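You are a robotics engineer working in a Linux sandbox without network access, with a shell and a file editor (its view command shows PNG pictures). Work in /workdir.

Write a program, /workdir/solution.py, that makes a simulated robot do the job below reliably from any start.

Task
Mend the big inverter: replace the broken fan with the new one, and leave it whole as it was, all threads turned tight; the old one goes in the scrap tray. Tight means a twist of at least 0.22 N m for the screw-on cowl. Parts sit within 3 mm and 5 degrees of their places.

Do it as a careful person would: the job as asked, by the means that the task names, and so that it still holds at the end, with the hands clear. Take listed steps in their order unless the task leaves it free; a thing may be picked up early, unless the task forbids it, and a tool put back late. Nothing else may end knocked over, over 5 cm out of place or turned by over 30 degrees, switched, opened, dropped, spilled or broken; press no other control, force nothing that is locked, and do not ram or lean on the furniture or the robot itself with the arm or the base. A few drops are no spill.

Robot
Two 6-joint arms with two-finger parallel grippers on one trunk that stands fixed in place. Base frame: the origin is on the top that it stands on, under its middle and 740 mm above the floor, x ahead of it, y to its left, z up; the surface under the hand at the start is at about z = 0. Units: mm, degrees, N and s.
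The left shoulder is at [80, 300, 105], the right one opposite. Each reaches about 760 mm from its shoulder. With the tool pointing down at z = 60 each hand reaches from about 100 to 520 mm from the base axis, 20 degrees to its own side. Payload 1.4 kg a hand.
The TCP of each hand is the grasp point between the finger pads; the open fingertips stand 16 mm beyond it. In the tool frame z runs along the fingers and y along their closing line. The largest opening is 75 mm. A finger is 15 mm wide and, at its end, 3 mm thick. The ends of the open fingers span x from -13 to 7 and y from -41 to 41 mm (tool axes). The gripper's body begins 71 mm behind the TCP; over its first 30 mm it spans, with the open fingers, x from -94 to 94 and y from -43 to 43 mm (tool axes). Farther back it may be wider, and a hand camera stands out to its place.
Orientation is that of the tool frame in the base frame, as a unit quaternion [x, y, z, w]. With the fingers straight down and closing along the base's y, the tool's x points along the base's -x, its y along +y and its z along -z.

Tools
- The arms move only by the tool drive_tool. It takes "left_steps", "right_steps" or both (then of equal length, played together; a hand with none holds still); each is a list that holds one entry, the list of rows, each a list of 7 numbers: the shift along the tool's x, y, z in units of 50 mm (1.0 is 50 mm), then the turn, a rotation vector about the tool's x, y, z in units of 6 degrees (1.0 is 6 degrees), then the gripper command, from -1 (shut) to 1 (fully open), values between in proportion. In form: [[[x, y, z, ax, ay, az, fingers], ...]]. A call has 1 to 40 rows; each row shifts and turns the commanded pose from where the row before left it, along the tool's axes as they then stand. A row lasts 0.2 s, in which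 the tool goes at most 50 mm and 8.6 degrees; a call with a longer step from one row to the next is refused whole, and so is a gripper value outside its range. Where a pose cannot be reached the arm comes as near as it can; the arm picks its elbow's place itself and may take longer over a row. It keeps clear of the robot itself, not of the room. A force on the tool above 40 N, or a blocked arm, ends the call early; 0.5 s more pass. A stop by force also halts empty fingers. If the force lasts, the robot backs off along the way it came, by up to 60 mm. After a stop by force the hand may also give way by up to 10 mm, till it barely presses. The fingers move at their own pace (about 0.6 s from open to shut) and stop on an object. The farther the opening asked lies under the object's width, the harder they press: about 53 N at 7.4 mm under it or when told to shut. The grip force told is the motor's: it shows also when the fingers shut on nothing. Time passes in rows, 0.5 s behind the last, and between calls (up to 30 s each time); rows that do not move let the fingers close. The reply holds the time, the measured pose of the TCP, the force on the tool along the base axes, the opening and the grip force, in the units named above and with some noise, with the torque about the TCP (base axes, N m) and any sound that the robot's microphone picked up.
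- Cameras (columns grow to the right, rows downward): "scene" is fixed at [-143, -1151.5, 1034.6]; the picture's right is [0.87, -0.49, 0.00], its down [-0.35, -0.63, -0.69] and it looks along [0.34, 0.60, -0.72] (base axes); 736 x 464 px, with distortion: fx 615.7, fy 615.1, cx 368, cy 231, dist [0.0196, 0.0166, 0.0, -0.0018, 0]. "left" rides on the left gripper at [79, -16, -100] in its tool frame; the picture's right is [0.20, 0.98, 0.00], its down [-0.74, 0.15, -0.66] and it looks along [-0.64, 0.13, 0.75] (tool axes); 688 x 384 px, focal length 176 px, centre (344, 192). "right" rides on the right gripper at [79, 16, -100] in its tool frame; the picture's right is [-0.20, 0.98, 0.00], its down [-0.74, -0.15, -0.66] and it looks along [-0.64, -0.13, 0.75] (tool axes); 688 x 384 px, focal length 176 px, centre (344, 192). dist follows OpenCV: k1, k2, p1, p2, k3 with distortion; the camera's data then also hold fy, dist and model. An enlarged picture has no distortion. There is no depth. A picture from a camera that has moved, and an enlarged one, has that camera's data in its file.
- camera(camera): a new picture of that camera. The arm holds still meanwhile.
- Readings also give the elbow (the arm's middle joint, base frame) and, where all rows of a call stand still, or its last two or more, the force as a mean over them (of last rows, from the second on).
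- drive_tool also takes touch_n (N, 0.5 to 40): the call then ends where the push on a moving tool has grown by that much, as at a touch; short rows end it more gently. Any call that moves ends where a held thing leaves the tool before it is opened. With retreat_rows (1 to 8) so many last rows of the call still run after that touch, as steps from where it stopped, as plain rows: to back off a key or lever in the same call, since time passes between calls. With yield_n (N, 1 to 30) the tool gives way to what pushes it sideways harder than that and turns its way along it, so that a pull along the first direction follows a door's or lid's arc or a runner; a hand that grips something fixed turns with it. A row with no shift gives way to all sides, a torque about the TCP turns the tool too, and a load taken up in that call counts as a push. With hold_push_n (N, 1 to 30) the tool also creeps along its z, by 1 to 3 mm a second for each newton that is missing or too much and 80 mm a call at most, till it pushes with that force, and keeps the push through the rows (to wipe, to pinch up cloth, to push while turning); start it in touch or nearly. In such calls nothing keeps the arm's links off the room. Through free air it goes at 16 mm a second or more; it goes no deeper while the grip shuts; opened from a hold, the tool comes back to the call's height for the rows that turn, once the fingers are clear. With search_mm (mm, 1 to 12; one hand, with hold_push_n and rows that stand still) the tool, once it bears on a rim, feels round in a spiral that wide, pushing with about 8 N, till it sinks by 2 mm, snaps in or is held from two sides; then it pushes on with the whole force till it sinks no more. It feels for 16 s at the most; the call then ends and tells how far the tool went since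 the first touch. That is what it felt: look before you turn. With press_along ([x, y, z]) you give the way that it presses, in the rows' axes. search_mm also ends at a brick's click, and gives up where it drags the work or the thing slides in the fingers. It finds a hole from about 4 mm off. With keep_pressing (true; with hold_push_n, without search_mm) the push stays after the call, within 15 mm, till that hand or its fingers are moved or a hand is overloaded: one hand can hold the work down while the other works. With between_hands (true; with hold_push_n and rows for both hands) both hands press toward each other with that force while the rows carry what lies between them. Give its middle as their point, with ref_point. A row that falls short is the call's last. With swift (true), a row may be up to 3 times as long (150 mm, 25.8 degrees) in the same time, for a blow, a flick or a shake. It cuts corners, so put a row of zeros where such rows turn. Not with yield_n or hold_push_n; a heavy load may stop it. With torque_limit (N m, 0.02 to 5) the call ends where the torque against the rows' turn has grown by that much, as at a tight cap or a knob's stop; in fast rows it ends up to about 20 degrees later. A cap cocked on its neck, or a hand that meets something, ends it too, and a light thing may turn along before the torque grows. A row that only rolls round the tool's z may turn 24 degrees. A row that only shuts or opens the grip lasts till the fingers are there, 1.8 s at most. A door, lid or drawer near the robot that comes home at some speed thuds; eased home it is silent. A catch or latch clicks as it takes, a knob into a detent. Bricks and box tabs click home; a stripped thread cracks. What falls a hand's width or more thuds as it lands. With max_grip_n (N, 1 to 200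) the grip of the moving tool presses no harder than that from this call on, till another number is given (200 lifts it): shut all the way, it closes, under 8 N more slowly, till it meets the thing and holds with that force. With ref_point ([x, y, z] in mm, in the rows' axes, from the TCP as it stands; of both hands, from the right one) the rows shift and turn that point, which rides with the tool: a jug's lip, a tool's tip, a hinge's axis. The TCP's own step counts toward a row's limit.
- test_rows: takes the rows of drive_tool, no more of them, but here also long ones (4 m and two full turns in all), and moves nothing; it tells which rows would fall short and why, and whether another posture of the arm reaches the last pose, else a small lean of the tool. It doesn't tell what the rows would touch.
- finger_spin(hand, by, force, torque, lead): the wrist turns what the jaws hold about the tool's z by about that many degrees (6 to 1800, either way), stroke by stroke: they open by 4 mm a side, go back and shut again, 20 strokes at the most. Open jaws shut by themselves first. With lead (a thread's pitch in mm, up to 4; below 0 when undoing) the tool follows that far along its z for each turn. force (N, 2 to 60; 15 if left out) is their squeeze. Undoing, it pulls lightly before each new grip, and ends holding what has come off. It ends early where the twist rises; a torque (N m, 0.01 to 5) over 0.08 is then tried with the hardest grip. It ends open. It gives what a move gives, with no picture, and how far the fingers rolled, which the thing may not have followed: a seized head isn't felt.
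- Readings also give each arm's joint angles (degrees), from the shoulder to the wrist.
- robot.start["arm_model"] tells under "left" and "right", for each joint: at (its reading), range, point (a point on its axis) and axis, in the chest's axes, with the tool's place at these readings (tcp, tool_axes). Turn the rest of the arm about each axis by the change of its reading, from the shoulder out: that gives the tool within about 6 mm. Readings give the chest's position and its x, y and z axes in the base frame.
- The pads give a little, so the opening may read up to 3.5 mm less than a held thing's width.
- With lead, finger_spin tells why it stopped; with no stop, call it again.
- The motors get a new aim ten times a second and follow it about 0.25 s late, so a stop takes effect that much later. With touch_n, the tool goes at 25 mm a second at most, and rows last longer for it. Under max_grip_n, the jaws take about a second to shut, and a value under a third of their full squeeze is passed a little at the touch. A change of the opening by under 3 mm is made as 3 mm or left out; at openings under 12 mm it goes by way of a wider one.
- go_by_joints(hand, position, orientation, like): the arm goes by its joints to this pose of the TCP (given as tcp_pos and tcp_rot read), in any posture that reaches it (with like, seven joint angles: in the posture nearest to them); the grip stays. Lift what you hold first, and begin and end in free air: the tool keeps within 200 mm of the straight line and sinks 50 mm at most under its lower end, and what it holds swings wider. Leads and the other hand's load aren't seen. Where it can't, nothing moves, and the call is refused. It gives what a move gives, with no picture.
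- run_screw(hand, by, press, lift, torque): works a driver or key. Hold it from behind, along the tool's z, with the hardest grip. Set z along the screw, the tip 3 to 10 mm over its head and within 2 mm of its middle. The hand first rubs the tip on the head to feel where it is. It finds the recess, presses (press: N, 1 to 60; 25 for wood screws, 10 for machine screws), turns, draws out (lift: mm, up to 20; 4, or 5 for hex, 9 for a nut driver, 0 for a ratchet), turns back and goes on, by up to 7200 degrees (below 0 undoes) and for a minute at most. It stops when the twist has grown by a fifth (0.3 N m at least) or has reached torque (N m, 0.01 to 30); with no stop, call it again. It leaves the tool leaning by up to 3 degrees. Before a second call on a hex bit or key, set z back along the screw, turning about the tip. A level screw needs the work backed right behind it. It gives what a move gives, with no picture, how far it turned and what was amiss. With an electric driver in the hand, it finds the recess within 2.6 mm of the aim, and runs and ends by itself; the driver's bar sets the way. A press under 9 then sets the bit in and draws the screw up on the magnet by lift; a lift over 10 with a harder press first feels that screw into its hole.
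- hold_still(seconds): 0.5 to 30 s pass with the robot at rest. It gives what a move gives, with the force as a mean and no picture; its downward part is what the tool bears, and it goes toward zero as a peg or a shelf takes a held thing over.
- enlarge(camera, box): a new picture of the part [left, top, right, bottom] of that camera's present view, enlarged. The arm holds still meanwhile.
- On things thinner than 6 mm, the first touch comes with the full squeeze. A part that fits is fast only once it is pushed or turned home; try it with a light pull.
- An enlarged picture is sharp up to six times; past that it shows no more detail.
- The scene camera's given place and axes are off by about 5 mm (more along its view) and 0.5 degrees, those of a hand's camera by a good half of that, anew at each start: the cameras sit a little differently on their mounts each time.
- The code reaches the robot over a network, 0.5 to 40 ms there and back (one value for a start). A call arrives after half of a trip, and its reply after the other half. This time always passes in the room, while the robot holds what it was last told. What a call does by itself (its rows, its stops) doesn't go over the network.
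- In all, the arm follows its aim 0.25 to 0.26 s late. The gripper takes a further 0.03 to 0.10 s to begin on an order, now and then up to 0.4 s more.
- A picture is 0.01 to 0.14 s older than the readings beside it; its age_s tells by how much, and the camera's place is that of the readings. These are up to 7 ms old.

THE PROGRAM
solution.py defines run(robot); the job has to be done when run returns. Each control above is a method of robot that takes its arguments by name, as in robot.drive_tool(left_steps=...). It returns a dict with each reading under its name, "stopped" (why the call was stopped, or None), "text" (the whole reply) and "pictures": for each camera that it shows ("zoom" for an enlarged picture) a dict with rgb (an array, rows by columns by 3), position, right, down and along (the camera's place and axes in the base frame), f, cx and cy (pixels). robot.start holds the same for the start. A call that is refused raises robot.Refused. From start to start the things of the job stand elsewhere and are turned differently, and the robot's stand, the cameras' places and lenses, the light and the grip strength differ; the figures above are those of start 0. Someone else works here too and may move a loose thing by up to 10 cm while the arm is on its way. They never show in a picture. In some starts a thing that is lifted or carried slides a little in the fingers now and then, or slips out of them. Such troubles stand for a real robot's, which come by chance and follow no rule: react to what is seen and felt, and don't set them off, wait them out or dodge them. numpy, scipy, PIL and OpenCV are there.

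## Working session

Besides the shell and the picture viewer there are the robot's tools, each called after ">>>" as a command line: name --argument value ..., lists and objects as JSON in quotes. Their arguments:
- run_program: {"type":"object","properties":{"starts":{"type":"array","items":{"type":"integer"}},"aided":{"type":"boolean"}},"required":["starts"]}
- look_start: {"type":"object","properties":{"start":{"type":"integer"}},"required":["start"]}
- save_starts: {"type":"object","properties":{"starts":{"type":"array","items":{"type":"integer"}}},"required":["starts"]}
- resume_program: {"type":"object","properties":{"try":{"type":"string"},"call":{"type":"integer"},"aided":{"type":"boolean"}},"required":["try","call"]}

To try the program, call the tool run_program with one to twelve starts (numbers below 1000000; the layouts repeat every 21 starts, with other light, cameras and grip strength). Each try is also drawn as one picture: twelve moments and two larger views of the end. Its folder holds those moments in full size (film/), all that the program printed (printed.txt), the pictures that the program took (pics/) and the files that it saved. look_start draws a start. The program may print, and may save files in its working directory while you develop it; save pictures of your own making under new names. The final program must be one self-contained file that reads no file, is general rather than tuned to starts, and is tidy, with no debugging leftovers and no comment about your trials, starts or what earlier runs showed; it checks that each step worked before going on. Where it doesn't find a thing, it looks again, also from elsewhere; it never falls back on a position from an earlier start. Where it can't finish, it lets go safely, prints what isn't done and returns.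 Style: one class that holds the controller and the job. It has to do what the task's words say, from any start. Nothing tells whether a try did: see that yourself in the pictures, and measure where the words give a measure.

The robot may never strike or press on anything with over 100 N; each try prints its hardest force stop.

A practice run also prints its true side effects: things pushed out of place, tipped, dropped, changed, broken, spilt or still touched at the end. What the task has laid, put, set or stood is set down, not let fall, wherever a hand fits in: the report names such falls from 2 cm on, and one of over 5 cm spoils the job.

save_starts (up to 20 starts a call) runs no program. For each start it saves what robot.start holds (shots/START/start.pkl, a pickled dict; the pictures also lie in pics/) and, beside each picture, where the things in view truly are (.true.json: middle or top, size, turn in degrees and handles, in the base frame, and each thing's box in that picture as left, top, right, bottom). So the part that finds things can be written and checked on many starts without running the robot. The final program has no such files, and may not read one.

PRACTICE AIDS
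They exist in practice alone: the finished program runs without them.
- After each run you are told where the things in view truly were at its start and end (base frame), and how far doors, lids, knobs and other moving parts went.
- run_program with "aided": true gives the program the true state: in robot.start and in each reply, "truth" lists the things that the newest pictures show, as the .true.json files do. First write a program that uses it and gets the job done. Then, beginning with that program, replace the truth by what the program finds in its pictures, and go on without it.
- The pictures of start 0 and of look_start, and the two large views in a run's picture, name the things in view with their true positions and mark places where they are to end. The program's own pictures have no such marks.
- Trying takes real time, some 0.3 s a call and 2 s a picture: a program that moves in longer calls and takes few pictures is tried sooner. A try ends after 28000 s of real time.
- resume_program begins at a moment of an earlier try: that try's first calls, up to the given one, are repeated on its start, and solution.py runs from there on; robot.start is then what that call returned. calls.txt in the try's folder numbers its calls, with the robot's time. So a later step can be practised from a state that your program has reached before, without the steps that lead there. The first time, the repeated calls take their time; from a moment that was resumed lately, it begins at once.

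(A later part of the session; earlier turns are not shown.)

```bash
cd /workdir; sed -n 1,420p src/part3.py
```

```text
def surroundings(model, pose, margin):
    """Points round the part of a thing that is measured."""
    return placed(pose, drum([model.span + margin], (max(model.top - 30, 0), model.top + 5)).corners)


def stacked(goals):
    """The poses of a list of (pose, cost), shaped to be combined with each of some grips."""
    return np.array([pose for pose, _ in goals]).reshape(-1, 1, 4, 4)


def pinch(pads, tilt, width, cost):
    """A grip, in a thing's frame. The pads close along the y of their frame, tilted about it, and leave along its z."""
    return Record(pose=pads @ turn(-tilt * Y) @ FLIP @ shift(0, 0, -10), away=pads[:3, 2], width=width, cost=cost)


def handle_grip(model, yaw, tilt):
    width = model.widths[int(yaw % 180 == 90)]
    return pinch(upright(0, 0, model.hold, yaw), tilt, width, 0.4 * abs(tilt - 12) + 6 * (width > model.widths[0]))


def usual_grips(model):
    return [handle_grip(model, yaw, tilt) for yaw, tilt in grid(model.grips, (-15, 0, 10, 20, 30))]


def all_grips(model):
    """Also those for a thing that has tumbled: aslant, by its two faces, by a cup's wall and across a fan's frame.

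    A flat cup that stands on its handle is scooped up by its faces, with one finger pitched in under its edge.
    """
    form, grips = model.form, usual_grips(model)
    grips += [handle_grip(model, yaw, tilt) for yaw, tilt in grid(model.grips, (-45, -30, 45, 52))]
    slant = 0.88 * model.top
    scoop = shift(-3, 0, model.height - 9) @ turn(25 * Y) @ shift(0, 0, -slant / 2 - 8.5)
    for side, yaw, tilt in grid(form.sides, (90, 270), (-25, 0, 25)):
        rim, across = turn(side * Z) @ shift(form.half - 2, 0, 0), turn(90 * Y) @ turn(yaw * Z)
        grips.append(pinch(rim @ shift(-2, 0, model.top / 2) @ across, tilt, model.top, 25))
        if form.flat:
            grips.append(pinch(rim @ scoop @ across, tilt, slant, 35))
        if form.hollow:
            grips.append(pinch(rim @ shift(0, 0, 4) @ FLIP @ turn(yaw * Z), tilt, 4, 25 + 0.4 * abs(tilt)))
    if not form.hollow:
        grips += [pinch(upright(0, 0, model.top / 2, side) @ turn(tilt * Y) @ shift(0, 0, 5), 0, 2 * form.half, 20)
                  for side, tilt in grid(form.sides, range(0, 360, 15))]
    return grips


def tipped(model, angle, side):
    """The pose of a thing that touches the bench, tipped by an angle toward one of its sides."""
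    pose = turn(angle * Y) @ turn(side * Z) @ shift(0, 0, -model.top / 2)
    return shift(0, 0, -min(placed(pose, part.corners)[:, 2].min() for part in model.solids)) @ pose


def hand_height(tools):
    return (tools[..., 2, :3] @ HAND.T).min(-1) + tools[..., 2, 3]


def righting_grips(model):
    """The grips with which a thing can be set on an edge, from where it sinks upright."""
    poses = np.array([tipped(model, angle, side) for angle, side in grid(TIPS, model.form.sides)])
    return [grip for grip in all_grips(model)
            if ((hand_height(poses @ grip.pose) > 16) & ((poses @ grip.pose)[:, 2, 2] < -0.25)).any()]


TIPS = (22, 35, 46)
PLAY = np.array([0.16, 0, 0, 0, 0.12, 0.1])
PITCH = 3.0
FREE_TURN = 620
STROKE_TILT = 20
TWIST = 0.7
HAND = np.vstack([grid((-94, -60, -30, 0, 30, 60, 94), (-43, 0, 43), (-71,)), grid((-94, 104), (-43, 0, 43), (-105,)),
                  grid((-100, 10), (-50, 50), (-170, -230))])
LID = grid(range(-165, 80, 10), range(-70, 71, 10), [85])
LOOSE_HEIGHT = 64
LADEN_INVERTER = block((-178, 88), (-78, 78), (-99, 85 + LOOSE_HEIGHT))
SHELF, WALL = 505, 420
ZONE = ((60, 570), (-860, 860))
ON_BENCH, AT_NECK, IN_HAND = (5, 5, 5, 0.7, 0.7, 5), (4, 4, 0.7, 0.25, 0.25, 3), (3, 0.6, 3, 0.5, 3, 1)
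LOOSE, ASLANT = (20, 20, 20, 6, 6, 10), (5, 5, 5, 3, 3, 5)
HOVER = 32
CALIBRATION_VIEWS = ((-25, 0, 68, 0, 20), (0, 0, 42, 50, 20), (0, 0, 42, -50, 20), (-40, 45, 50, -15, 20),
                     (15, -30, 40, 10, 20), (0, 0, 45, 30, 28), (-20, 0, 55, -30, 15), (0, 20, 45, 60, 15))


class Mender:
    """Finds the parts, moves the arms and does the job. A step that fails raises RuntimeError and is tried again."""

    def __init__(self, robot):
        self.robot = robot
        self.poses = {}
        self.fallen = set()
        self.lost = False
        self.studied = None
        self.avoided = []
        self.main = None
        self.turned = 0.0
        self.filter_yaw = None
        self.snapped = False
        self.arms = [self.new_arm(name, side) for name, side in (("left", 1), ("right", -1))]
        self.take_readings(robot.start)

    # Readings and the arms' own errors

    def new_arm(self, name, side):
        start = self.robot.start
        build = arm_lengths(start["arm_model"][name], np.array(start["chest position"]))
        reading = frame(start[f"{name}_tcp_pos"], Rotation.from_quat(start[f"{name}_tcp_rot"]).as_matrix())
        arm = Record(name=name, side=side, build=build, first=reading, command=reading, fingers=1.0,
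                     joints=backward(build, reading)[0], lag=np.zeros(6), errors=np.zeros(15), calibrated=False,
                     mount=np.linalg.inv(reading) @ camera_pose(start["pictures"][name]), load=None, held=None,
                     grip=None, measured=False, barred=[])
        arm.home = self.post(arm, 12 * side)
        arm.room = solid(np.vstack([placed(arm.home, np.vstack([HAND, grid([0], (-45, 45), [17])])),
                                    drum([45], (0, 380), middle=build.base).corners]))
        arm.room.planes[:, 3] -= 20
        return arm

    def take_readings(self, reply):
        for arm in self.arms:
            if f"{arm.name}_tcp_pos" in reply:
                axes = Rotation.from_quat(reply[f"{arm.name}_tcp_rot"]).as_matrix()
                arm.reading = frame(reply[f"{arm.name}_tcp_pos"], axes)
                joints = backward(arm.build, arm.reading)[0]
                arm.lag, arm.joints = np.clip(arm.lag + joints - arm.joints, -PLAY, PLAY), joints
                arm.opening, arm.torque = reply[f"{arm.name}_opening"], reply[f"{arm.name}_ft_torque"][2]

    def call(self, control, **arguments):
        try:
            reply = getattr(self.robot, control)(**arguments)
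        except self.robot.Refused as refusal:
            raise RuntimeError(f"{control} was refused: {refusal}") from refusal
        self.take_readings(reply)
        self.snapped |= "snap" in reply.get("text", "")
        return reply

    @staticmethod
    def true_tool(arm, joints, errors):
        """Errors are six joint offsets, a shift of the base, and a shift and a turn of the camera."""
        return shift(*errors[6:9]) @ forward(arm.build, joints + errors[:6])

    def tool(self, arm):
        return self.true_tool(arm, arm.joints - arm.lag, arm.errors)[0]

    @staticmethod
    def joints_for(arm, tools):
        return backward(arm.build, shift(*-arm.errors[6:9]) @ tools) - arm.errors[:6] + arm.lag

    def leeway(self, arm, joints):
        """How far the joints are from their ends, and the idle arm's elbow from the wall that may be beside it."""
        least = np.minimum(joints - arm.build.limits[:, 0], arm.build.limits[:, 1] - joints).min(-1)
        if arm is self.main:
            return least
        swing = np.radians(arm.side * joints[:, 0])
        elbow = arm.side * skeleton(arm.build, joints)[2, :, 1] + 55 * abs(np.sin(swing)) + 45 * abs(np.cos(swing))
        return np.minimum(least, (WALL + 8 - elbow) / 2)

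    @staticmethod
    def bearing(arm, pose):
        x, y, _ = pose[:3, 3] - arm.build.base
        return np.degrees(np.arctan2(y, x))

    @staticmethod
    def distance(arm, pose):
        return length((pose[:3, 3] - arm.build.base)[:2])

    # Room to move

    def furniture(self, arm):
        """What is in a hand's way: the shelf and its leaflet, the mast, both arms, a wall by the idle arm, the tray."""
        fixed = [block((SHELF, 700), (-1000, 1000), (45, 72)),
                 solid([(x, y, z) for y in (-1000, 1000) for x, z in ((530, 0), (530, 70), (720, 380), (720, 0))]),
                 drum([50], (0, 90)), drum([32], (0, 700)), drum([52], (0, 150), middle=arm.build.base)]
        fixed += [other.room for other in self.arms if other is not arm]
        if self.main is not None:
            fixed.append(block((-200, 700), -self.main.side * np.array([WALL, 600]), (0, 700)))
        if "tray" in self.poses:
            fixed.append(solid(placed(self.poses["tray"], grid((-68, 68), (-58, 58), (0, 24)))))
        return [(np.eye(4), body) for body in fixed]

    def things(self, *but):
        return [(pose, part) for name, pose in self.poses.items() if name not in but for part in MODELS[name].solids]

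    @staticmethod
    def clearance(points, obstacles):
        """The least distance from the obstacles of each set of points."""
        least = np.full(points.shape[:-2], np.inf)
        for pose, body in obstacles:
            heights = (points - pose[:3, 3]) @ (pose[:3, :3] @ body.planes[:, :3].T) + body.planes[:, 3]
            least = np.minimum(least, heights.max(-1).min(-1))
        return least

    def post(self, arm, bearing, distance=0):
        """A high pose near the arm's base, from which its camera overlooks the bench."""
        return upright(*arm.build.base[:2], 0, bearing) @ shift(max(distance, 170), 0, 205) @ turn(-12 * Y) @ FLIP

    def within_reach(self, arm, tool, margin=2.5):
        """The joints for a pose in free air, with the fingers tilted out or in as far as the wrist needs."""
        axis = turn(self.joints_for(arm, tool)[0, 0] * Z)[:3, 1]
        tools = [nudged(tool, np.r_[ZERO, -tilt * axis]) for tilt in sorted(range(-15, 60), key=abs)]
        joints = self.joints_for(arm, np.array(tools))
        for least in (margin, 0.3):
            fits = self.leeway(arm, joints) > least
            if fits.any():
                return joints[fits.argmax()]
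        raise RuntimeError(f"a pose is beyond the {arm.name} arm")

    def line(self, arm, tool, step):
        """The joints on a straight way from a pose, as far as the arm can follow it."""
        way = [self.within_reach(arm, tool)]
        for part in np.linspace(ZERO, step, int(length(step) / 15) + 2)[1:]:
            try:
                way.append(self.within_reach(arm, shift(*part) @ tool))
            except RuntimeError:
                return np.array(way + way[-1:])
        return np.array(way)

    # Moving

    @staticmethod
    def rows_for(arm, joints, pace, turn_pace):
        """The robot's rows from the commanded pose through rows of joint angles, and the pose where they end."""
        rows, pose = [], arm.command
        for goal in forward(arm.build, joints):
            step = gap(pose, goal)
            count = int(max(length(step[:3]) / pace, length(step[3:]) / turn_pace)) + 1
            for _ in range(count):
                in_tool_axes = step.reshape(2, 3) @ pose[:3, :3] / count
                rows.append([*(in_tool_axes / [[50], [6]]).ravel().tolist(), arm.fingers])
                pose = nudged(pose, step / count)
        return rows, pose

    def play(self, arm, joints, pace, rests=0, **options):
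        rows, arm.command = self.rows_for(arm, joints, pace, 7)
        rows += [[0.0] * 6 + [arm.fingers]] * rests
        for first in range(0, len(rows), 40):
            reply = self.call("drive_tool", **{f"{arm.name}_steps": [rows[first:first + 40]]}, **options)
            if reply["stopped"]:
                break
        miss = gap(arm.reading, arm.command)
        if reply["stopped"] or "hold_push_n" in options or length(miss[:3]) > 20 or length(miss[3:]) > 8:
            arm.command = arm.reading
        return reply

    def drive(self, arm, joints, pace=25.0, rests=0, **options):
        """Go through rows of joint angles, at most pace mm in a row of the robot's; back off from an obstacle."""
        way = np.vstack([arm.joints, joints])
        reply = self.play(arm, joints, pace, rests, **options)
        if arm.load and arm.opening < arm.grip.width / 5:
            self.find_fallen(arm)
        if reply["stopped"] and not {"touch_n", "torque_limit"} & set(options):
            self.avoided.append(self.tool(arm)[:3, 3])
            self.play(arm, way[:max(length(way - arm.joints).argmin(), 1)][::-1][:3], 8)
            raise RuntimeError(f"the {arm.name} arm met something")
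        return reply

    def stay(self, arm, rests=0, **options):
        return self.drive(arm, backward(arm.build, arm.command), rests=rests, **options)

    def glide(self, arm, tool, pace=25.0, **options):
        return self.drive(arm, self.within_reach(arm, tool, 0.8)[None], pace, **options)

    def settle(self, arm, tool, tolerance=0.6, tries=5):
        """Work off what the soft joints leave between the tool and a pose in free air."""
        for _ in range(tries):
            miss = gap(self.tool(arm), tool)
            if length(miss[:3] * (1, 1, 0.6)) < tolerance and length(miss[3:]) < 1.2 * tolerance:
                return
            arm.command = arm.reading
            self.glide(arm, tool, 8)

    @staticmethod
    def bulk(arm):
        """Points round a hand and its load, in the tool frame."""
        load = [placed(arm.held, part.corners) for part in MODELS[arm.load].solids] if arm.load else []
        return np.vstack([HAND, finger_points(arm.opening), *load])

    def route(self, arm, goal):
        """The joints for going up, across at the lowest height that is clear, and down to the goal."""
        start, points, fixed, things = self.tool(arm), self.bulk(arm), self.furniture(arm), self.things(arm.load)
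        margin = 8 if arm.calibrated else 22
        fixed_margin = min(4, self.clearance(placed(start, points), fixed) - 4)
        floor = LOOSE_HEIGHT + margin if length(gap(start, goal)[:2]) > 60 else margin
        if self.lost:
            things.append((self.poses["inverter"], LADEN_INVERTER))
        for height in np.arange(max(start[2, 3], goal[2, 3]), 290, 8):
            up, down = (self.line(arm, pose, (height - pose[2, 3]) * Z) for pose in (start, goal))
            across = np.linspace(up[-1], down[-1], int(abs(down[-1] - up[-1]).max() / 3) + 2)
            swept = placed(self.true_tool(arm, across, arm.errors), points)
            sinking = placed(self.true_tool(arm, down, arm.errors), HAND)
            if (min(self.clearance(part, fixed).min() for part in (swept, sinking)) > fixed_margin
                    and self.clearance(swept, things).min() > margin and swept[..., 2].min() > floor):
                return up, across[::-2][::-1], down[::-1]
        raise RuntimeError(f"no clear way for the {arm.name} hand")

    def follow(self, arm, up, across, down):
        descent = self.true_tool(arm, down, arm.errors)
        top, end = descent[[0, -1]]
        if abs(up[-1] - up[0]).max() > 0.4:
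            self.drive(arm, up[1:])
        self.drive(arm, across, 30)
        if top[2, 3] > end[2, 3] + 2:
            self.settle(arm, top, 5, 2)
            if not self.lost and self.clearance(placed(descent, self.bulk(arm)), self.things(arm.load)).min() > 7:
                self.drive(arm, down[1:], 15)
            elif self.lower(arm, end, touch=9, step=6) > 6:
                self.rise(arm, 20)
                raise RuntimeError(f"something is in the way of the {arm.name} hand")
        self.settle(arm, end, 2.5, 3)
        if length(gap(self.tool(arm), end)[:3]) > 12:
            raise RuntimeError(f"the {arm.name} hand fell short")

    def travel(self, arm, goal):
        self.follow(arm, *self.route(arm, goal))

    def approach(self, arm, tool, offset=ZERO):
        """Travel to an offset from a pose, or bar that pose from later plans if the arm can't get on to it."""
        arm.barred.append(tool)
        try:
            legs = self.route(arm, shift(*offset) @ tool)
            joints = np.vstack([*legs, self.line(arm, tool, offset)[::-1]])
            beside = [self.within_reach(arm, shift(*step) @ tool, 0.8) for step in grid((-9, 9), (-9, 9), [0])]
            rows = self.rows_for(arm, np.vstack([joints[::-(len(joints) // 30 + 1)][::-1], beside]), np.inf, np.inf)[0]
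            if "fall short" in self.call("test_rows", **{f"{arm.name}_steps": [rows]})["text"]:
                return False
        except RuntimeError:
            return False
        self.follow(arm, *legs)
        arm.barred.pop()
        return True

    def lower(self, arm, tool, beyond=0.0, touch=6, step=3.0, up=Z):
        """Go down to a pose, or so far beyond it, in short steps that keep to the line.

        It ends where something is in the way, and gives the height that is left.
        """
        left, halts = gap(tool, self.tool(arm))[:3] @ up, 0
        heights = np.linspace(left, -beyond, int(abs(left + beyond) / step) + 2)[1:]
        for count, height in enumerate([*heights, -beyond]):
            arm.command = nudged(arm.command, 0.7 * gap(arm.command, arm.reading))
            reply = self.glide(arm, shift(*height * up) @ tool, step * 0.7, touch_n=touch + 4 * halts if count else 18)
            before, left = left, gap(tool, self.tool(arm))[:3] @ up
            halts = halts + 1 if (reply["stopped"] or left - height > 13) and before - left < 1.2 else 0
            if halts == 2 or height == -beyond and not reply["stopped"]:
                break
        return left

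    def rise(self, arm, height, pace=10.0, up=Z):
        self.drive(arm, self.line(arm, self.tool(arm), height * up)[1:], pace)

    def pushing(self, arm, force):
        """The options for a move during which the hand pushes downward."""
        return {"hold_push_n": force, "press_along": (self.tool(arm)[:3, :3].T @ -Z).tolist()}

    def set_fingers(self, arm, opening):
        arm.fingers = float(np.clip(opening / 37.5 - 1, -1, 1))
        self.stay(arm)

    def park(self, arm):
        if length(gap(self.tool(arm), arm.home)[:3]) > 20:
            self.travel(arm, arm.home)

    def use(self, arm):
        for other in self.arms:
            if other is not arm:
                self.park(other)

    # Seeing

    def snapshot(self, arm, points=None):
        """A picture of a hand's camera (the scene's for no arm), enlarged about the points if some are given."""
        name = arm.name if arm else "scene"
        if points is None:
            picture = self.call("camera", camera=name)["pictures"][name]
        else:
            whole = self.robot.start["pictures"][name]
            eye = self.tool(arm) @ nudged(arm.mount, arm.errors[9:]) if arm else camera_pose(whole)
            size = np.array(whole["rgb"].shape[1::-1])
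            pixels = np.clip(project(view_of(whole, eye), points), 0, size)
            half = size / 2 * np.clip((np.ptp(pixels, axis=0) / size).max(), 1 / 6, 0.99)
            centre = np.clip((pixels.min(0) + pixels.max(0)) / 2, half, size - half)
            box = np.r_[centre - half, centre + half].astype(int).tolist()
            picture = self.call("enlarge", camera=name, box=box)["pictures"]["zoom"]
        if arm is None:
            return view_of(picture, camera_pose(picture))
        reading = frame(arm.reading[:3, 3], camera_pose(picture)[:3, :3] @ arm.mount[:3, :3].T)
        joints = backward(arm.build, reading)[0] - arm.lag
        view = view_of(picture, self.true_tool(arm, joints, arm.errors)[0] @ nudged(arm.mount, arm.errors[9:]))
        view.joints = joints
        return view

    def limbs(self, arm):
        """An arm and its hand as rough bodies."""
        joints = skeleton(arm.build, arm.joints)[:, 0]
        joints[0, 2], ball = 0, np.vstack([48 * np.eye(3), -48 * np.eye(3), grid(*[(-28, 28)] * 3)])
        links = [solid(np.vstack([start + ball, end + ball])) for start, end in zip(joints, joints[1:])]
        plate = (frame(joints[0]), block((-40, 40), (-105, 105), (0, 12)), 0)
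        return [(np.eye(4), link, 0) for link in links] + [(self.tool(arm), solid(HAND), 0), plate]

    def covers(self, arm, *but):
        """The bodies that may hide a thing from a camera."""
        poses = {name: pose for name, pose in self.poses.items() if name not in but}
        bodies = [limb for other in self.arms if other is not arm for limb in self.limbs(other)]
        bodies += [(self.tool(other), finger, 1.5) for other in self.arms for finger in finger_solids(other.opening)]
        if arm and arm.load not in (None, *but):
            poses[arm.load] = self.tool(arm) @ arm.held
        return bodies + [(pose, part, 1.0 if arm and name == arm.load else -0.5)
                         for name, pose in poses.items() for part in MODELS[name].solids]

    def examine(self, arm, view, name, guess, spread, half=12, heights=(0,), swing=None, enough=0.6):
        """Recognise a thing that stands about as guessed; of its like turns, give that nearest to the guess."""
        model, covers = MODELS[name], self.covers(arm, name)
        step = 190 / model.radius
        turns = np.arange(0, model.likeness, step) if swing is None else around(swing, step)
        offsets = grid(around(half, 2), around(half, 2), heights)
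        pose = recognise(view, model, [guess @ turn(angle * Z) for angle in turns], offsets, spread, covers, enough)
        if pose is None:
            return None
        pose = along_bar(view, pose, model, covers)
        return pose @ turn(model.period * round(wrapped(heading(guess) - heading(pose)) / model.period) * Z)
```

```bash
cd /workdir; sed -n 420,850p src/part3.py
```

```text
        return pose @ turn(model.period * round(wrapped(heading(guess) - heading(pose)) / model.period) * Z)

    def look(self, arm, name, half=12):
        """Measure a thing where it is thought to be; tells whether it is there."""
        model, known = MODELS[name], self.poses[name]
        guess = upright(*known[:3, 3], heading(known))
        if name in self.fallen:
            view = self.snapshot(arm, middle_of(model, known) + grid(*[(-1, 1)] * 3) * (model.span + half))
            pose = recognise_tumbled(view, model, known, self.covers(arm, name))
            if pose is not None and lean(pose) < 35:
                from_above = self.examine(arm, view, name, pose, ASLANT, 16, (-10, 0, 10), enough=0.66)
                pose = pose if from_above is None and lean(pose) > 15 else from_above
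            elif pose is not None and lean(pose) > 120 and model.form.hollow:
                pose = pose @ turn(gap(pose, known)[3:] @ pose[:3, 2] * Z)
            pose = pose if pose is not None and self.plausible(view, name, pose) else None
        elif name == "inverter":
            view = self.snapshot(arm, surroundings(model, guess, half))
            pose = self.examine(arm, view, name, shift(0, 0, -guess[2, 3]) @ guess, AT_NECK, 8, swing=6)
        else:
            view = self.snapshot(arm, surroundings(model, guess, half))
            pose = self.examine(arm, view, name, guess, ON_BENCH, half + 2, (-5, 0, 5))
            if pose is not None and name == "tray":
                pose[2, 3] = 0
        if pose is not None:
            self.poses[name] = pose
        return pose is not None

    def plausible(self, view, name, pose):
        """Whether a pose can be a thing's: not sunk in the bench or in another thing, and of the thing's colour."""
        model, others = MODELS[name], self.things(name, "tray")
        corners, middle = placed(pose, model.solids[0].corners), middle_of(model, pose)
        inside = middle + (np.linspace(0.2, 0.9, 8)[:, None, None] * (corners - middle)).reshape(-1, 3)
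        return (min(corners[:, 2].min(), self.clearance(corners, others)) > -12
                and self.clearance(placed(pose, (model.top - 3) * Z[None]), others) > 3
                and redness(view, inside) < 0.4 and model.tones[0] < tone(view, inside) < model.tones[1])

    def likely_places(self, arm, name, heights, last):
        """Where a camera's whole view shows something like a thing, the likeliest places first."""
        model, view, covers, places = MODELS[name], self.snapshot(arm), self.covers(arm, name, "tray"), []
        eye = view.pose[:3, 3]
        for height in heights:
            for place, contrast in zip(*blobs(view, model, height, *ZONE)):
                middle = (place + model.top * Z)[None]
                if name in self.fallen:
                    patch = middle + grid(around(20, 5), around(20, 5), [0])
                    possible = (height == 0 or self.on_inverter(place, 10)) and redness(view, patch) < 0.45
                    middle = eye + (middle - eye) * (eye[2] - height - 5) / (eye[2] - middle[0, 2])
                else:
                    possible = name in ("cowl", "old fan") or self.clearance(middle, self.things(name)) > 15
                if possible and not hidden(eye, middle, covers)[0]:
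                    nearness = 0 if last is None else np.exp(-length(place[:2] - last[:2, 3]) / 150)
                    places.append((contrast * (1 + 2 * nearness), place))
        return [place for _, place in sorted(places, key=lambda entry: -entry[0])]

    def on_inverter(self, point, margin):
        return self.clearance(point[None], [(self.poses["inverter"], LADEN_INVERTER)]) < margin

    def check_place(self, arm, name, place, last):
        """Tell from an enlarged picture whether a thing stands upright at a place."""
        model = MODELS[name]
        view = self.snapshot(arm, surroundings(model, frame(place), 30))
        guess = upright(*place, 0 if last is None else heading(last))
        spread, heights = (ON_BENCH, (0,)) if arm is None or arm.calibrated else (LOOSE, (-14, 0, 14))
        pose = self.examine(arm, view, name, guess, spread, 26, heights, enough=0.66)
        if pose is not None:
            eye, middle = view.pose[:3, 3], pose[:3, 3] + model.top * Z
            if spread is ON_BENCH:
                middle = eye + (middle - eye) * (place[2] + model.top - eye[2]) / (middle[2] - eye[2])
            self.poses[name] = upright(*middle[:2], place[2], heading(pose))
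        return pose is not None

    def viewpoints(self, name):
        """Take a hand's camera to one place after another above a thing; the other arm's, where the first can't go."""
        model, height, reached = MODELS[name], self.poses[name][2, 3], 0
        for arm in sorted(self.arms, key=lambda arm: (not arm.calibrated, self.distance(arm, self.poses[name]))):
            for swing, back in ((0, 0), (50, 0), (-50, 0), (25, 20), (-25, 20), (0, 55), (-30, 55), (30, 55)):
                spot = upright(*middle_of(model, self.poses[name])[:2], height + 2 * model.radius + 45,
                               self.bearing(arm, self.poses[name]) + swing)
                self.use(arm)
                with suppress(RuntimeError):
                    if self.approach(arm, spot @ shift(-back, 0, 0) @ turn(-12 * Y) @ FLIP):
                        reached += 1
                        yield arm
            if reached > 1:
                return

    def study(self, name, place):
        """Tell whether a fallen thing lies at a place, and how. Unless it stands upright, two views have to agree."""
        self.poses[name], sights = frame(place), []
        for count, arm in enumerate(self.viewpoints(name), 1):
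            if self.look(arm, name, 25):
                pose = self.poses[name]
                agreed = any(length(pose[:3, 3] - other[:3, 3]) < 9 and pose[:3, 2] @ other[:3, 2] > 0.99
                             for other in sights)
                if agreed or lean(pose) < 4 and abs(pose[2, 3]) < 10:
                    self.studied = name
                    return True
                sights.append(pose)
            if count > 2 * len(sights) + 1 or count == 5:
                break
        return False

    def lookouts(self, last):
        """The cameras to search with, one after the other; the arms are taken to new places in between."""
        arms = sorted(self.arms, key=lambda arm: (arm is not self.main, arm.side))
        if last is not None:
            yield min(arms, key=lambda arm: length(gap(self.tool(arm), last)[:3]))
        yield None
        for arm in arms:
            bearings = -arm.side * np.array((0, 40, 75, -40, -75) if arm is self.main else (0, 40, 75))
            aim = -arm.side * 30 if last is None else self.bearing(arm, last)
            for bearing in sorted(bearings, key=lambda bearing: abs(bearing - aim)):
                self.use(arm)
                if self.approach(arm, self.post(arm, bearing, 0 if arm is self.main else 230)):
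                    yield arm
                    yield None

    def search(self, name, heights=(0,)):
        """Find a thing anew: with the cameras as they stand, then from other places."""
        last, was_fitted = self.poses.get(name), self.at_neck(name) is not None
        if name in self.fallen or not any(self.check_place(arm, name, place, last) for arm in self.lookouts(last)
                                          for place in self.likely_places(arm, name, heights, last)[:3]):
            if last is None or name == "tray" or "inverter" not in self.poses:
                raise RuntimeError(f"the {name} was not found")
            self.fallen.add(name)
            return self.search_fallen(name, last)
        if was_fitted and self.at_neck(name) is None and self.poses[name][2, 3] > 40:
            self.find_inverter(self.poses["inverter"], 110)

    def search_fallen(self, name, last):
        neck, below, studied = self.poses["inverter"][:3, 3] + 80 * Z, middle_of(MODELS[name], last) * (1, 1, 0), []
        first = neck if length((below - neck)[:2]) < 45 else below + 88 * Z * self.on_inverter(below, 0)
        self.lost = True
        for arm in self.lookouts(last):
            places = [first, *self.likely_places(arm, name, (0, 88), last)]
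            places.insert(5, neck)
            for place in [place for place in places if all(length(place - other) > 30 for other in studied)][:2]:
                studied.append(place)
                if self.study(name, place):
                    self.lost = False
                    return self.note_if_upright(name)
        self.poses[name] = last
        raise RuntimeError(f"the {name} was not found")

    def note_if_upright(self, name):
        """A thing that has landed level on the bench, or a cowl back on its neck, counts as fallen no longer."""
        pose = np.linalg.inv(self.poses["inverter"]) @ self.poses[name]
        on_neck = name == "cowl" and length(pose[:2, 3]) < 6 and pose[2, 3] < 96
        if lean(pose) < 4 and (pose[2, 3] < 14 or on_neck):
            self.fallen.discard(name)

    def find_inverter(self, guess, half, turns=(0,)):
        """Recognise the inverter from above a guessed place; what sits in it goes along if it has been moved."""
        arm, fitted = self.main, {name: self.at_neck(name) for name in self.poses}
        self.use(arm)
        for side in (0, 20, -20):
            self.travel(arm, self.post(arm, self.bearing(arm, guess) + side, self.distance(arm, guess) - 90))
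            view = self.snapshot(arm)
            guesses = [guess @ turn(angle * Z) for angle in turns]
            reddest = max(guesses, key=lambda pose: redness(view, placed(pose, LID)))
            pose = self.examine(arm, view, "inverter", reddest, AT_NECK, half, swing=30, enough=0.52)
            if pose is not None and redness(view, placed(pose, LID)) > 0.2:
                self.poses["inverter"] = pose
                self.poses.update({name: pose @ inside for name, inside in fitted.items() if inside is not None})
                return
        raise RuntimeError("the inverter was not found")

    def check_inverter(self, arm):
        """Measure the inverter from close by; failing that, make sure from above that it has not been moved."""
        if not self.look(arm, "inverter"):
            known, tool = self.poses["inverter"], self.tool(arm)
            self.find_inverter(known, 110)
            if length(gap(known, self.poses["inverter"])) > 6:
                raise RuntimeError("the inverter was not where it had been")
            self.travel(arm, tool)

    def see_fingertips(self, arm):
        """Where the fingertips appear in the tool frame, by the camera's stated mount; None against a dark ground."""
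        view = self.snapshot(arm, placed(self.tool(arm), grid((-30, 18), (-54, 54), (-10, 25))))
        view.pose = arm.mount
        tips, offsets = finger_shape(arm.opening, np.sign(arm.mount[1, 3])), grid(*[around(11, 1)] * 3)
        scores = match(view, slope_fields(view, 3), np.eye(4), tips, offsets)
        pose, share, _ = fit(view, shift(*offsets[scores.argmax()]), tips, (5, 5, 5, 0.3, 0.3, 0.3), reach=1)
        return placed(pose, 10 * Z[None])[0] if share > 0.65 else None

    def calibrate(self, arm, name):
        """Learn the arm's errors by viewing a thing that stands level at a known height from several sides."""
        model, sights, tips = MODELS[name], [], None
        self.poses[name][2, 3] *= self.poses[name][2, 3] > 20
        self.use(arm)
        self.set_fingers(arm, 75)
        for x, y, z, swing, tilt in CALIBRATION_VIEWS:
            known = self.poses[name]
            spot = upright(*known[:3, 3], self.bearing(arm, known)) @ upright(x, y, model.height + z, swing)
            if not self.approach(arm, spot @ turn(-tilt * Y) @ FLIP):
                continue
            if tips is None:
                tips = self.see_fingertips(arm)
            half = (40, 20, 14)[min(len(sights), 2)]
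            view = self.snapshot(arm, surroundings(model, known, half))
            pose = self.examine(arm, view, name, known, LOOSE, half, around(half / 3, 7))
            if pose is not None:
                sights.append((view.joints, np.linalg.inv(view.pose) @ pose @ shift(0, 0, model.top)))
                misses = self.solve_errors(arm, name, sights, tips)
            if len(sights) >= 5 and tips is not None or not sights and swing:
                break
        if len(sights) < 3 or np.median(length(misses[:, :3])) > 2.5:
            arm.errors = np.zeros(15)
            self.search(name, (known[2, 3],))
            raise RuntimeError(f"the {name} was not seen well enough to calibrate the {arm.name} arm")
        arm.calibrated = True

    def solve_errors(self, arm, name, sights, tips):
        model, known = MODELS[name], self.poses[name]
        joints, seen = (np.array(part) for part in zip(*sights))
        first = backward(arm.build, arm.first)
        noise = np.repeat((0.5, 0.25) if name == "cowl" else (0.8, 0.8), 3)

        def misses(values):
            mark = upright(*values[15:17], known[2, 3] + model.top, values[17])
            poses = self.true_tool(arm, joints, values) @ nudged(arm.mount, values[9:15]) @ seen
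            steps = np.array([gap(mark, pose @ turn(model.likeness * round(
                wrapped(values[17] - heading(pose)) / model.likeness) * Z)) for pose in poses])
            return steps

        def residuals(values):
            scaled = (misses(values) / noise).ravel()
            drift = self.true_tool(arm, first, values)[0, :3, 3] - arm.first[:3, 3]
            parts = [scaled / (1 + scaled ** 2 / 6) ** 0.25, drift / 6, values[:6] / (0.7, 0.7, 0.7, 4, 4, 4),
                     values[9:12] / 5, values[12:15] / 0.3]
            if tips is not None:
                moved = nudged(arm.mount, values[9:15]) @ np.linalg.inv(arm.mount)
                parts.append((placed(moved, tips[None])[0] - 10 * Z) / 0.5)
            return np.concatenate(parts)

        latest = self.true_tool(arm, joints[-1], arm.errors)[0] @ nudged(arm.mount, arm.errors[9:]) @ seen[-1]
        values = least_squares(residuals, np.r_[arm.errors, latest[:2, 3], heading(latest)]).x
        arm.errors = values[:15]
        self.poses[name] = upright(*values[15:17], known[2, 3], values[17])
        return misses(values)

    def find_fallen(self, arm):
        name, arm.load = arm.load, None
        self.poses[name] = frame(middle_of(MODELS[name], self.tool(arm) @ arm.held) * (1, 1, 0))
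        self.fallen.add(name)
        self.set_fingers(arm, 75)
        self.rise(arm, max(190 - self.tool(arm)[2, 3], 15))
        self.search(name)
        raise RuntimeError(f"the {name} slipped out of the hand")

    def check_load(self, arm):
        """Measure how the thing sits in the hand."""
        model = MODELS[arm.load]
        view = self.snapshot(arm, surroundings(model, self.tool(arm) @ arm.held, 8))
        view.pose = nudged(arm.mount, arm.errors[9:])
        guesses = [shift(0, 0, 10) @ turn(angle * Y) @ shift(0, 0, -10) @ arm.held for angle in around(20, 4)]
        fingers = [(np.eye(4), finger, 1.5) for finger in finger_solids(arm.opening)]
        pose = recognise(view, model, guesses, grid(around(12, 1.5), [0], around(18, 1.5)), IN_HAND, fingers, 0.68)
        arm.measured = pose is not None
        if arm.measured:
            arm.held = pose

    # Choosing grips and places

    def strain(self, arm, name, tools, margin):
        """A cost for each tool pose: infinite where it is barred, too low, or it or its lift is near a joint's end."""
        costs = np.full(tools.shape[:-2], np.inf)
        usable = hand_height(tools) > 2 * margin - 2
        for barred in arm.barred:
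            usable &= abs((tools - barred) / (0.14, 0.14, 0.14, 30)).max((-1, -2)) > 1
        if usable.any():
            rise = 10 if name in self.fallen else MODELS[name].rise
            joints, lifted = (self.joints_for(arm, shift(0, 0, z) @ tools[usable]) for z in (0, rise))
            leeway = np.minimum(self.leeway(arm, joints), self.leeway(arm, lifted))
            effort = 0.1 * abs(joints[:, 5]) + 0.3 * abs(joints[:, 4] - 90) + 2 * np.maximum(10 - leeway, 0)
            costs[usable] = np.where(leeway > margin, effort, np.inf)
        return costs

    def crowding(self, pose, grip, obstacles, margin):
        """A cost for how near the hand comes to anything on its way to a grip on a thing at a pose."""
        rooms = []
        for points in (HAND, finger_points(min(grip.width + 17, 75))):
            points = placed(pose, np.vstack([placed(grip.pose, points) + step * grip.away for step in (0, HOVER)]))
            rooms.append(min(self.clearance(points, obstacles), points[:, 2].min()))
        return 3 * max(6 - rooms[1], 0) if rooms[0] > margin and rooms[1] > 0 else np.inf

    def choose(self, arm, name, goals, margin, source, grips, accept=None):
        """The best of the grips on a thing at source (None: in the hand) and the index of a goal for it, or None."""
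        obstacles = self.furniture(arm) + self.things(name)
        tools, costs = np.array([grip.pose for grip in grips]), np.array([grip.cost for grip in grips], float)
        if source is not None:
            costs += self.strain(arm, name, source @ tools, margin)
            for index in np.flatnonzero(np.isfinite(costs)):
                costs[index] += self.crowding(source, grips[index], obstacles, margin)
        usable, refused = np.flatnonzero(np.isfinite(costs)), set()
        if len(usable) == 0 or not goals:
            return None
        poses, goal_costs = stacked(goals), np.c_[[cost for _, cost in goals]]
        costs = costs[usable] + goal_costs + self.strain(arm, name, poses @ tools[usable], margin)
        for flat in np.argsort(costs, axis=None)[:3000]:
            goal, index = np.unravel_index(flat, costs.shape)
            if np.isinf(costs[goal, index]):
                break
            if goal not in refused and self.crowding(poses[goal, 0], grips[usable[index]], obstacles, margin) < np.inf:
                if accept is None or accept(poses[goal, 0]):
                    return grips[usable[index]], goal
                refused.add(goal)
        return None

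    def free_spots(self, name, step=25):
        """Places on the bench, each with its cost, where a thing has room around it."""
        neck, radius = self.poses["inverter"][:3, 3], 1.25 * MODELS[name].radius
        spots = grid(np.arange(130, 481, step), neck[1] + around(450, step), [2])
        others = [pose[:3, 3] for other, pose in self.poses.items() if other not in (name, "inverter")]
        spare = self.clearance(spots[:, None], self.furniture(self.main) + self.things(name)) - radius
        nearest = cdist(spots[:, :2], np.array(others + self.avoided)[:, :2]).min(1)
        spare = np.minimum(spare, nearest - 75 - radius / 2)
        away = length(spots[:, :2] - neck[:2])
        costs = 0.08 * away + 0.5 * np.maximum(45 - spare, 0) + 0.6 * np.maximum(spots[:, 0] - (SHELF - 140), 0)
        usable = (spare > 8) & (self.main.side * (spots[:, 1] - neck[1]) < 280)
        return [(upright(*spot[:2], 0, yaw), cost) for spot, cost in zip(spots[usable], costs[usable])
                for yaw in range(0, 360, 30)]

    def spots_near(self, name, pose, step):
        return [(spot, cost + 0.05 * length(spot[:2, 3] - pose[:2, 3])) for spot, cost in self.free_spots(name, step)]

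    def slanted_spots(self, name, attitudes, penalty):
        """Places for a thing that is tipped by an angle toward one of its sides; best with its high side to the arm."""
        spots = self.free_spots(name, 50)
        poses, costs, places = stacked(spots)[:, 0], np.array([cost for _, cost in spots]), []
        outward = (poses[:, :3, 3] - self.main.build.base)[:, :2]
        facing = (poses[:, :2, 0] * outward).sum(1) / length(outward)
        for angle, side in attitudes:
            awkward = 0.2 * abs(length(outward) - 360) + 25 * np.sign(angle - 89) * facing
            places += zip(poses @ tipped(MODELS[name], angle, side), costs + awkward + penalty + angle)
        return places

    def tipping_spots(self, name):
        """Where a thing that is held by its rim can be set on its far edge, to sink upright as the hand draws off."""
        return self.slanted_spots(name, grid(TIPS, MODELS[name].form.sides), 100)

    def resting_spots(self, name):
        return self.slanted_spots(name, MODELS[name].form.rests, 200)

    def plan(self, name, goals):
        """The arm and grip that take a thing to one of the goals, or else to a spot on the bench on the way."""
        model, source, fallen = MODELS[name], self.poses[name], name in self.fallen
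        usual, every = usual_grips(model), all_grips(model)
        arms = sorted((arm for arm in self.arms if arm.calibrated or not fallen),
                      key=lambda arm: self.distance(arm, source))
        finishers = [self.main] + [arm for arm in arms if arm is not self.main and name == "old fan"]
        spots = self.spots_near(name, source, 50 if fallen else 25)

        def leads_on(spot):
            return any(self.choose(arm, name, goals, 9, spot, usual) for arm in finishers)

        def can_be_righted(spot):
            return self.choose(self.main, name, [(spot, 0)], 9, spot, righting)

        ways = [(finishers, goals, usual, None), (arms, spots, every if fallen else usual, leads_on)]
        trials = [(margin, way) for margin in (7, 3) for way in ways]
        if fallen:
            resting, righting = self.resting_spots(name), righting_grips(model)
            ways = [(arms, self.tipping_spots(name), righting, None), (arms, resting, every, can_be_righted),
                    (arms, spots + resting, every, None)]
        else:
            ways = [(arms, spots, every, leads_on), (arms, spots, every, None)]
        trials += [(margin, way) for way in ways for margin in (7, 3)]
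        for margin, (hands, places, choices, accept) in trials:
            for arm in hands:
                choice = self.choose(arm, name, places, margin, source, choices, accept)
                if choice:
                    return arm, choice[0], None if places is goals else places[choice[1]][0]
        self.widen_choice(name)
        raise RuntimeError(f"no grip on the {name} was within reach")

    def widen_choice(self, name):
        """Find a thing anew; if that shows nothing new, get the other arm ready, or else drag it into the open."""
        known = self.poses[name]
        for arm in self.arms:
            arm.barred.clear()
        self.search(name)
        if length(gap(known, self.poses[name])) > 15:
            return
        for arm in self.arms:
            marks = [other for other in ("cowl", "filter", "new fan") if self.stands(other)
                     and max(self.distance(arm, self.poses[thing]) for thing in (name, other)) < 470]
            if marks and not arm.calibrated:
                return self.calibrate(arm, marks[0])
        for arm in self.arms:
            if arm.calibrated and self.drag(arm, name):
                return self.search(name)

    def stands(self, name):
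        """Whether a thing stands upright on the bench."""
        return name in self.poses and not self.holder(name) and name not in self.fallen and self.poses[name][2, 3] < 14

    # Taking and placing

    def clasp(self, arm, name, grip):
        """Shut the fingers on a thing and check its width."""
        self.set_fingers(arm, 0)
        if abs(arm.opening - grip.width) > 3:
            self.set_fingers(arm, grip.width + 24)
            raise RuntimeError(f"the fingers missed the {name}")
        meant, found = np.linalg.inv(grip.pose), np.linalg.inv(self.tool(arm)) @ self.poses[name]
        arm.grip, arm.held = grip, nudged(meant, gap(meant, found) * (1, 0, 1, 0, 1, 0))

    def drag(self, arm, name):
        """Slide a thing to a free spot with the shut fingertips on its top; tells whether there was a way to."""
        model, source = MODELS[name], self.poses[name]
        corners, middle = placed(source, model.solids[0].corners), middle_of(model, source)
        tops = corners[corners[:, 2] > corners[:, 2].max() - 4]
        touches = [pinch(np.linalg.inv(source) @ upright(*point + 0.15 * (middle - point) + 9 * Z, yaw), tilt, 0, 0)
                   for point in tops for yaw, tilt in grid(range(0, 360, 30), (-25, 0, 25, 45))]
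        steps = [spot[:3, 3] - middle * (1, 1, 0) for spot, _ in self.free_spots(name) if heading(spot) == 0]
        goals = [(shift(*step) @ source, length(step)) for step in steps if 50 < length(step) < 150
                 and self.clearance(middle + np.outer((0.3, 0.6), step), self.things(name)) > model.radius - 5]
        for _ in range(10):
            choice = self.choose(arm, name, goals, 3, source, touches)
            if choice is None or self.on_inverter(middle, 0):
                break
            start, end = (pose @ choice[0].pose for pose in (source, goals[choice[1]][0]))
            self.use(arm)
            self.set_fingers(arm, 0)
            if self.approach(arm, start, HOVER * Z):
                self.lower(arm, start, 10)
                self.drive(arm, self.line(arm, self.tool(arm), gap(start, end)[:3])[1:], 5, **self.pushing(arm, 5))
                self.rise(arm, 60)
                self.settle(arm, shift(0, 0, 70) @ end, 3, 3)
                self.set_fingers(arm, 75)
```

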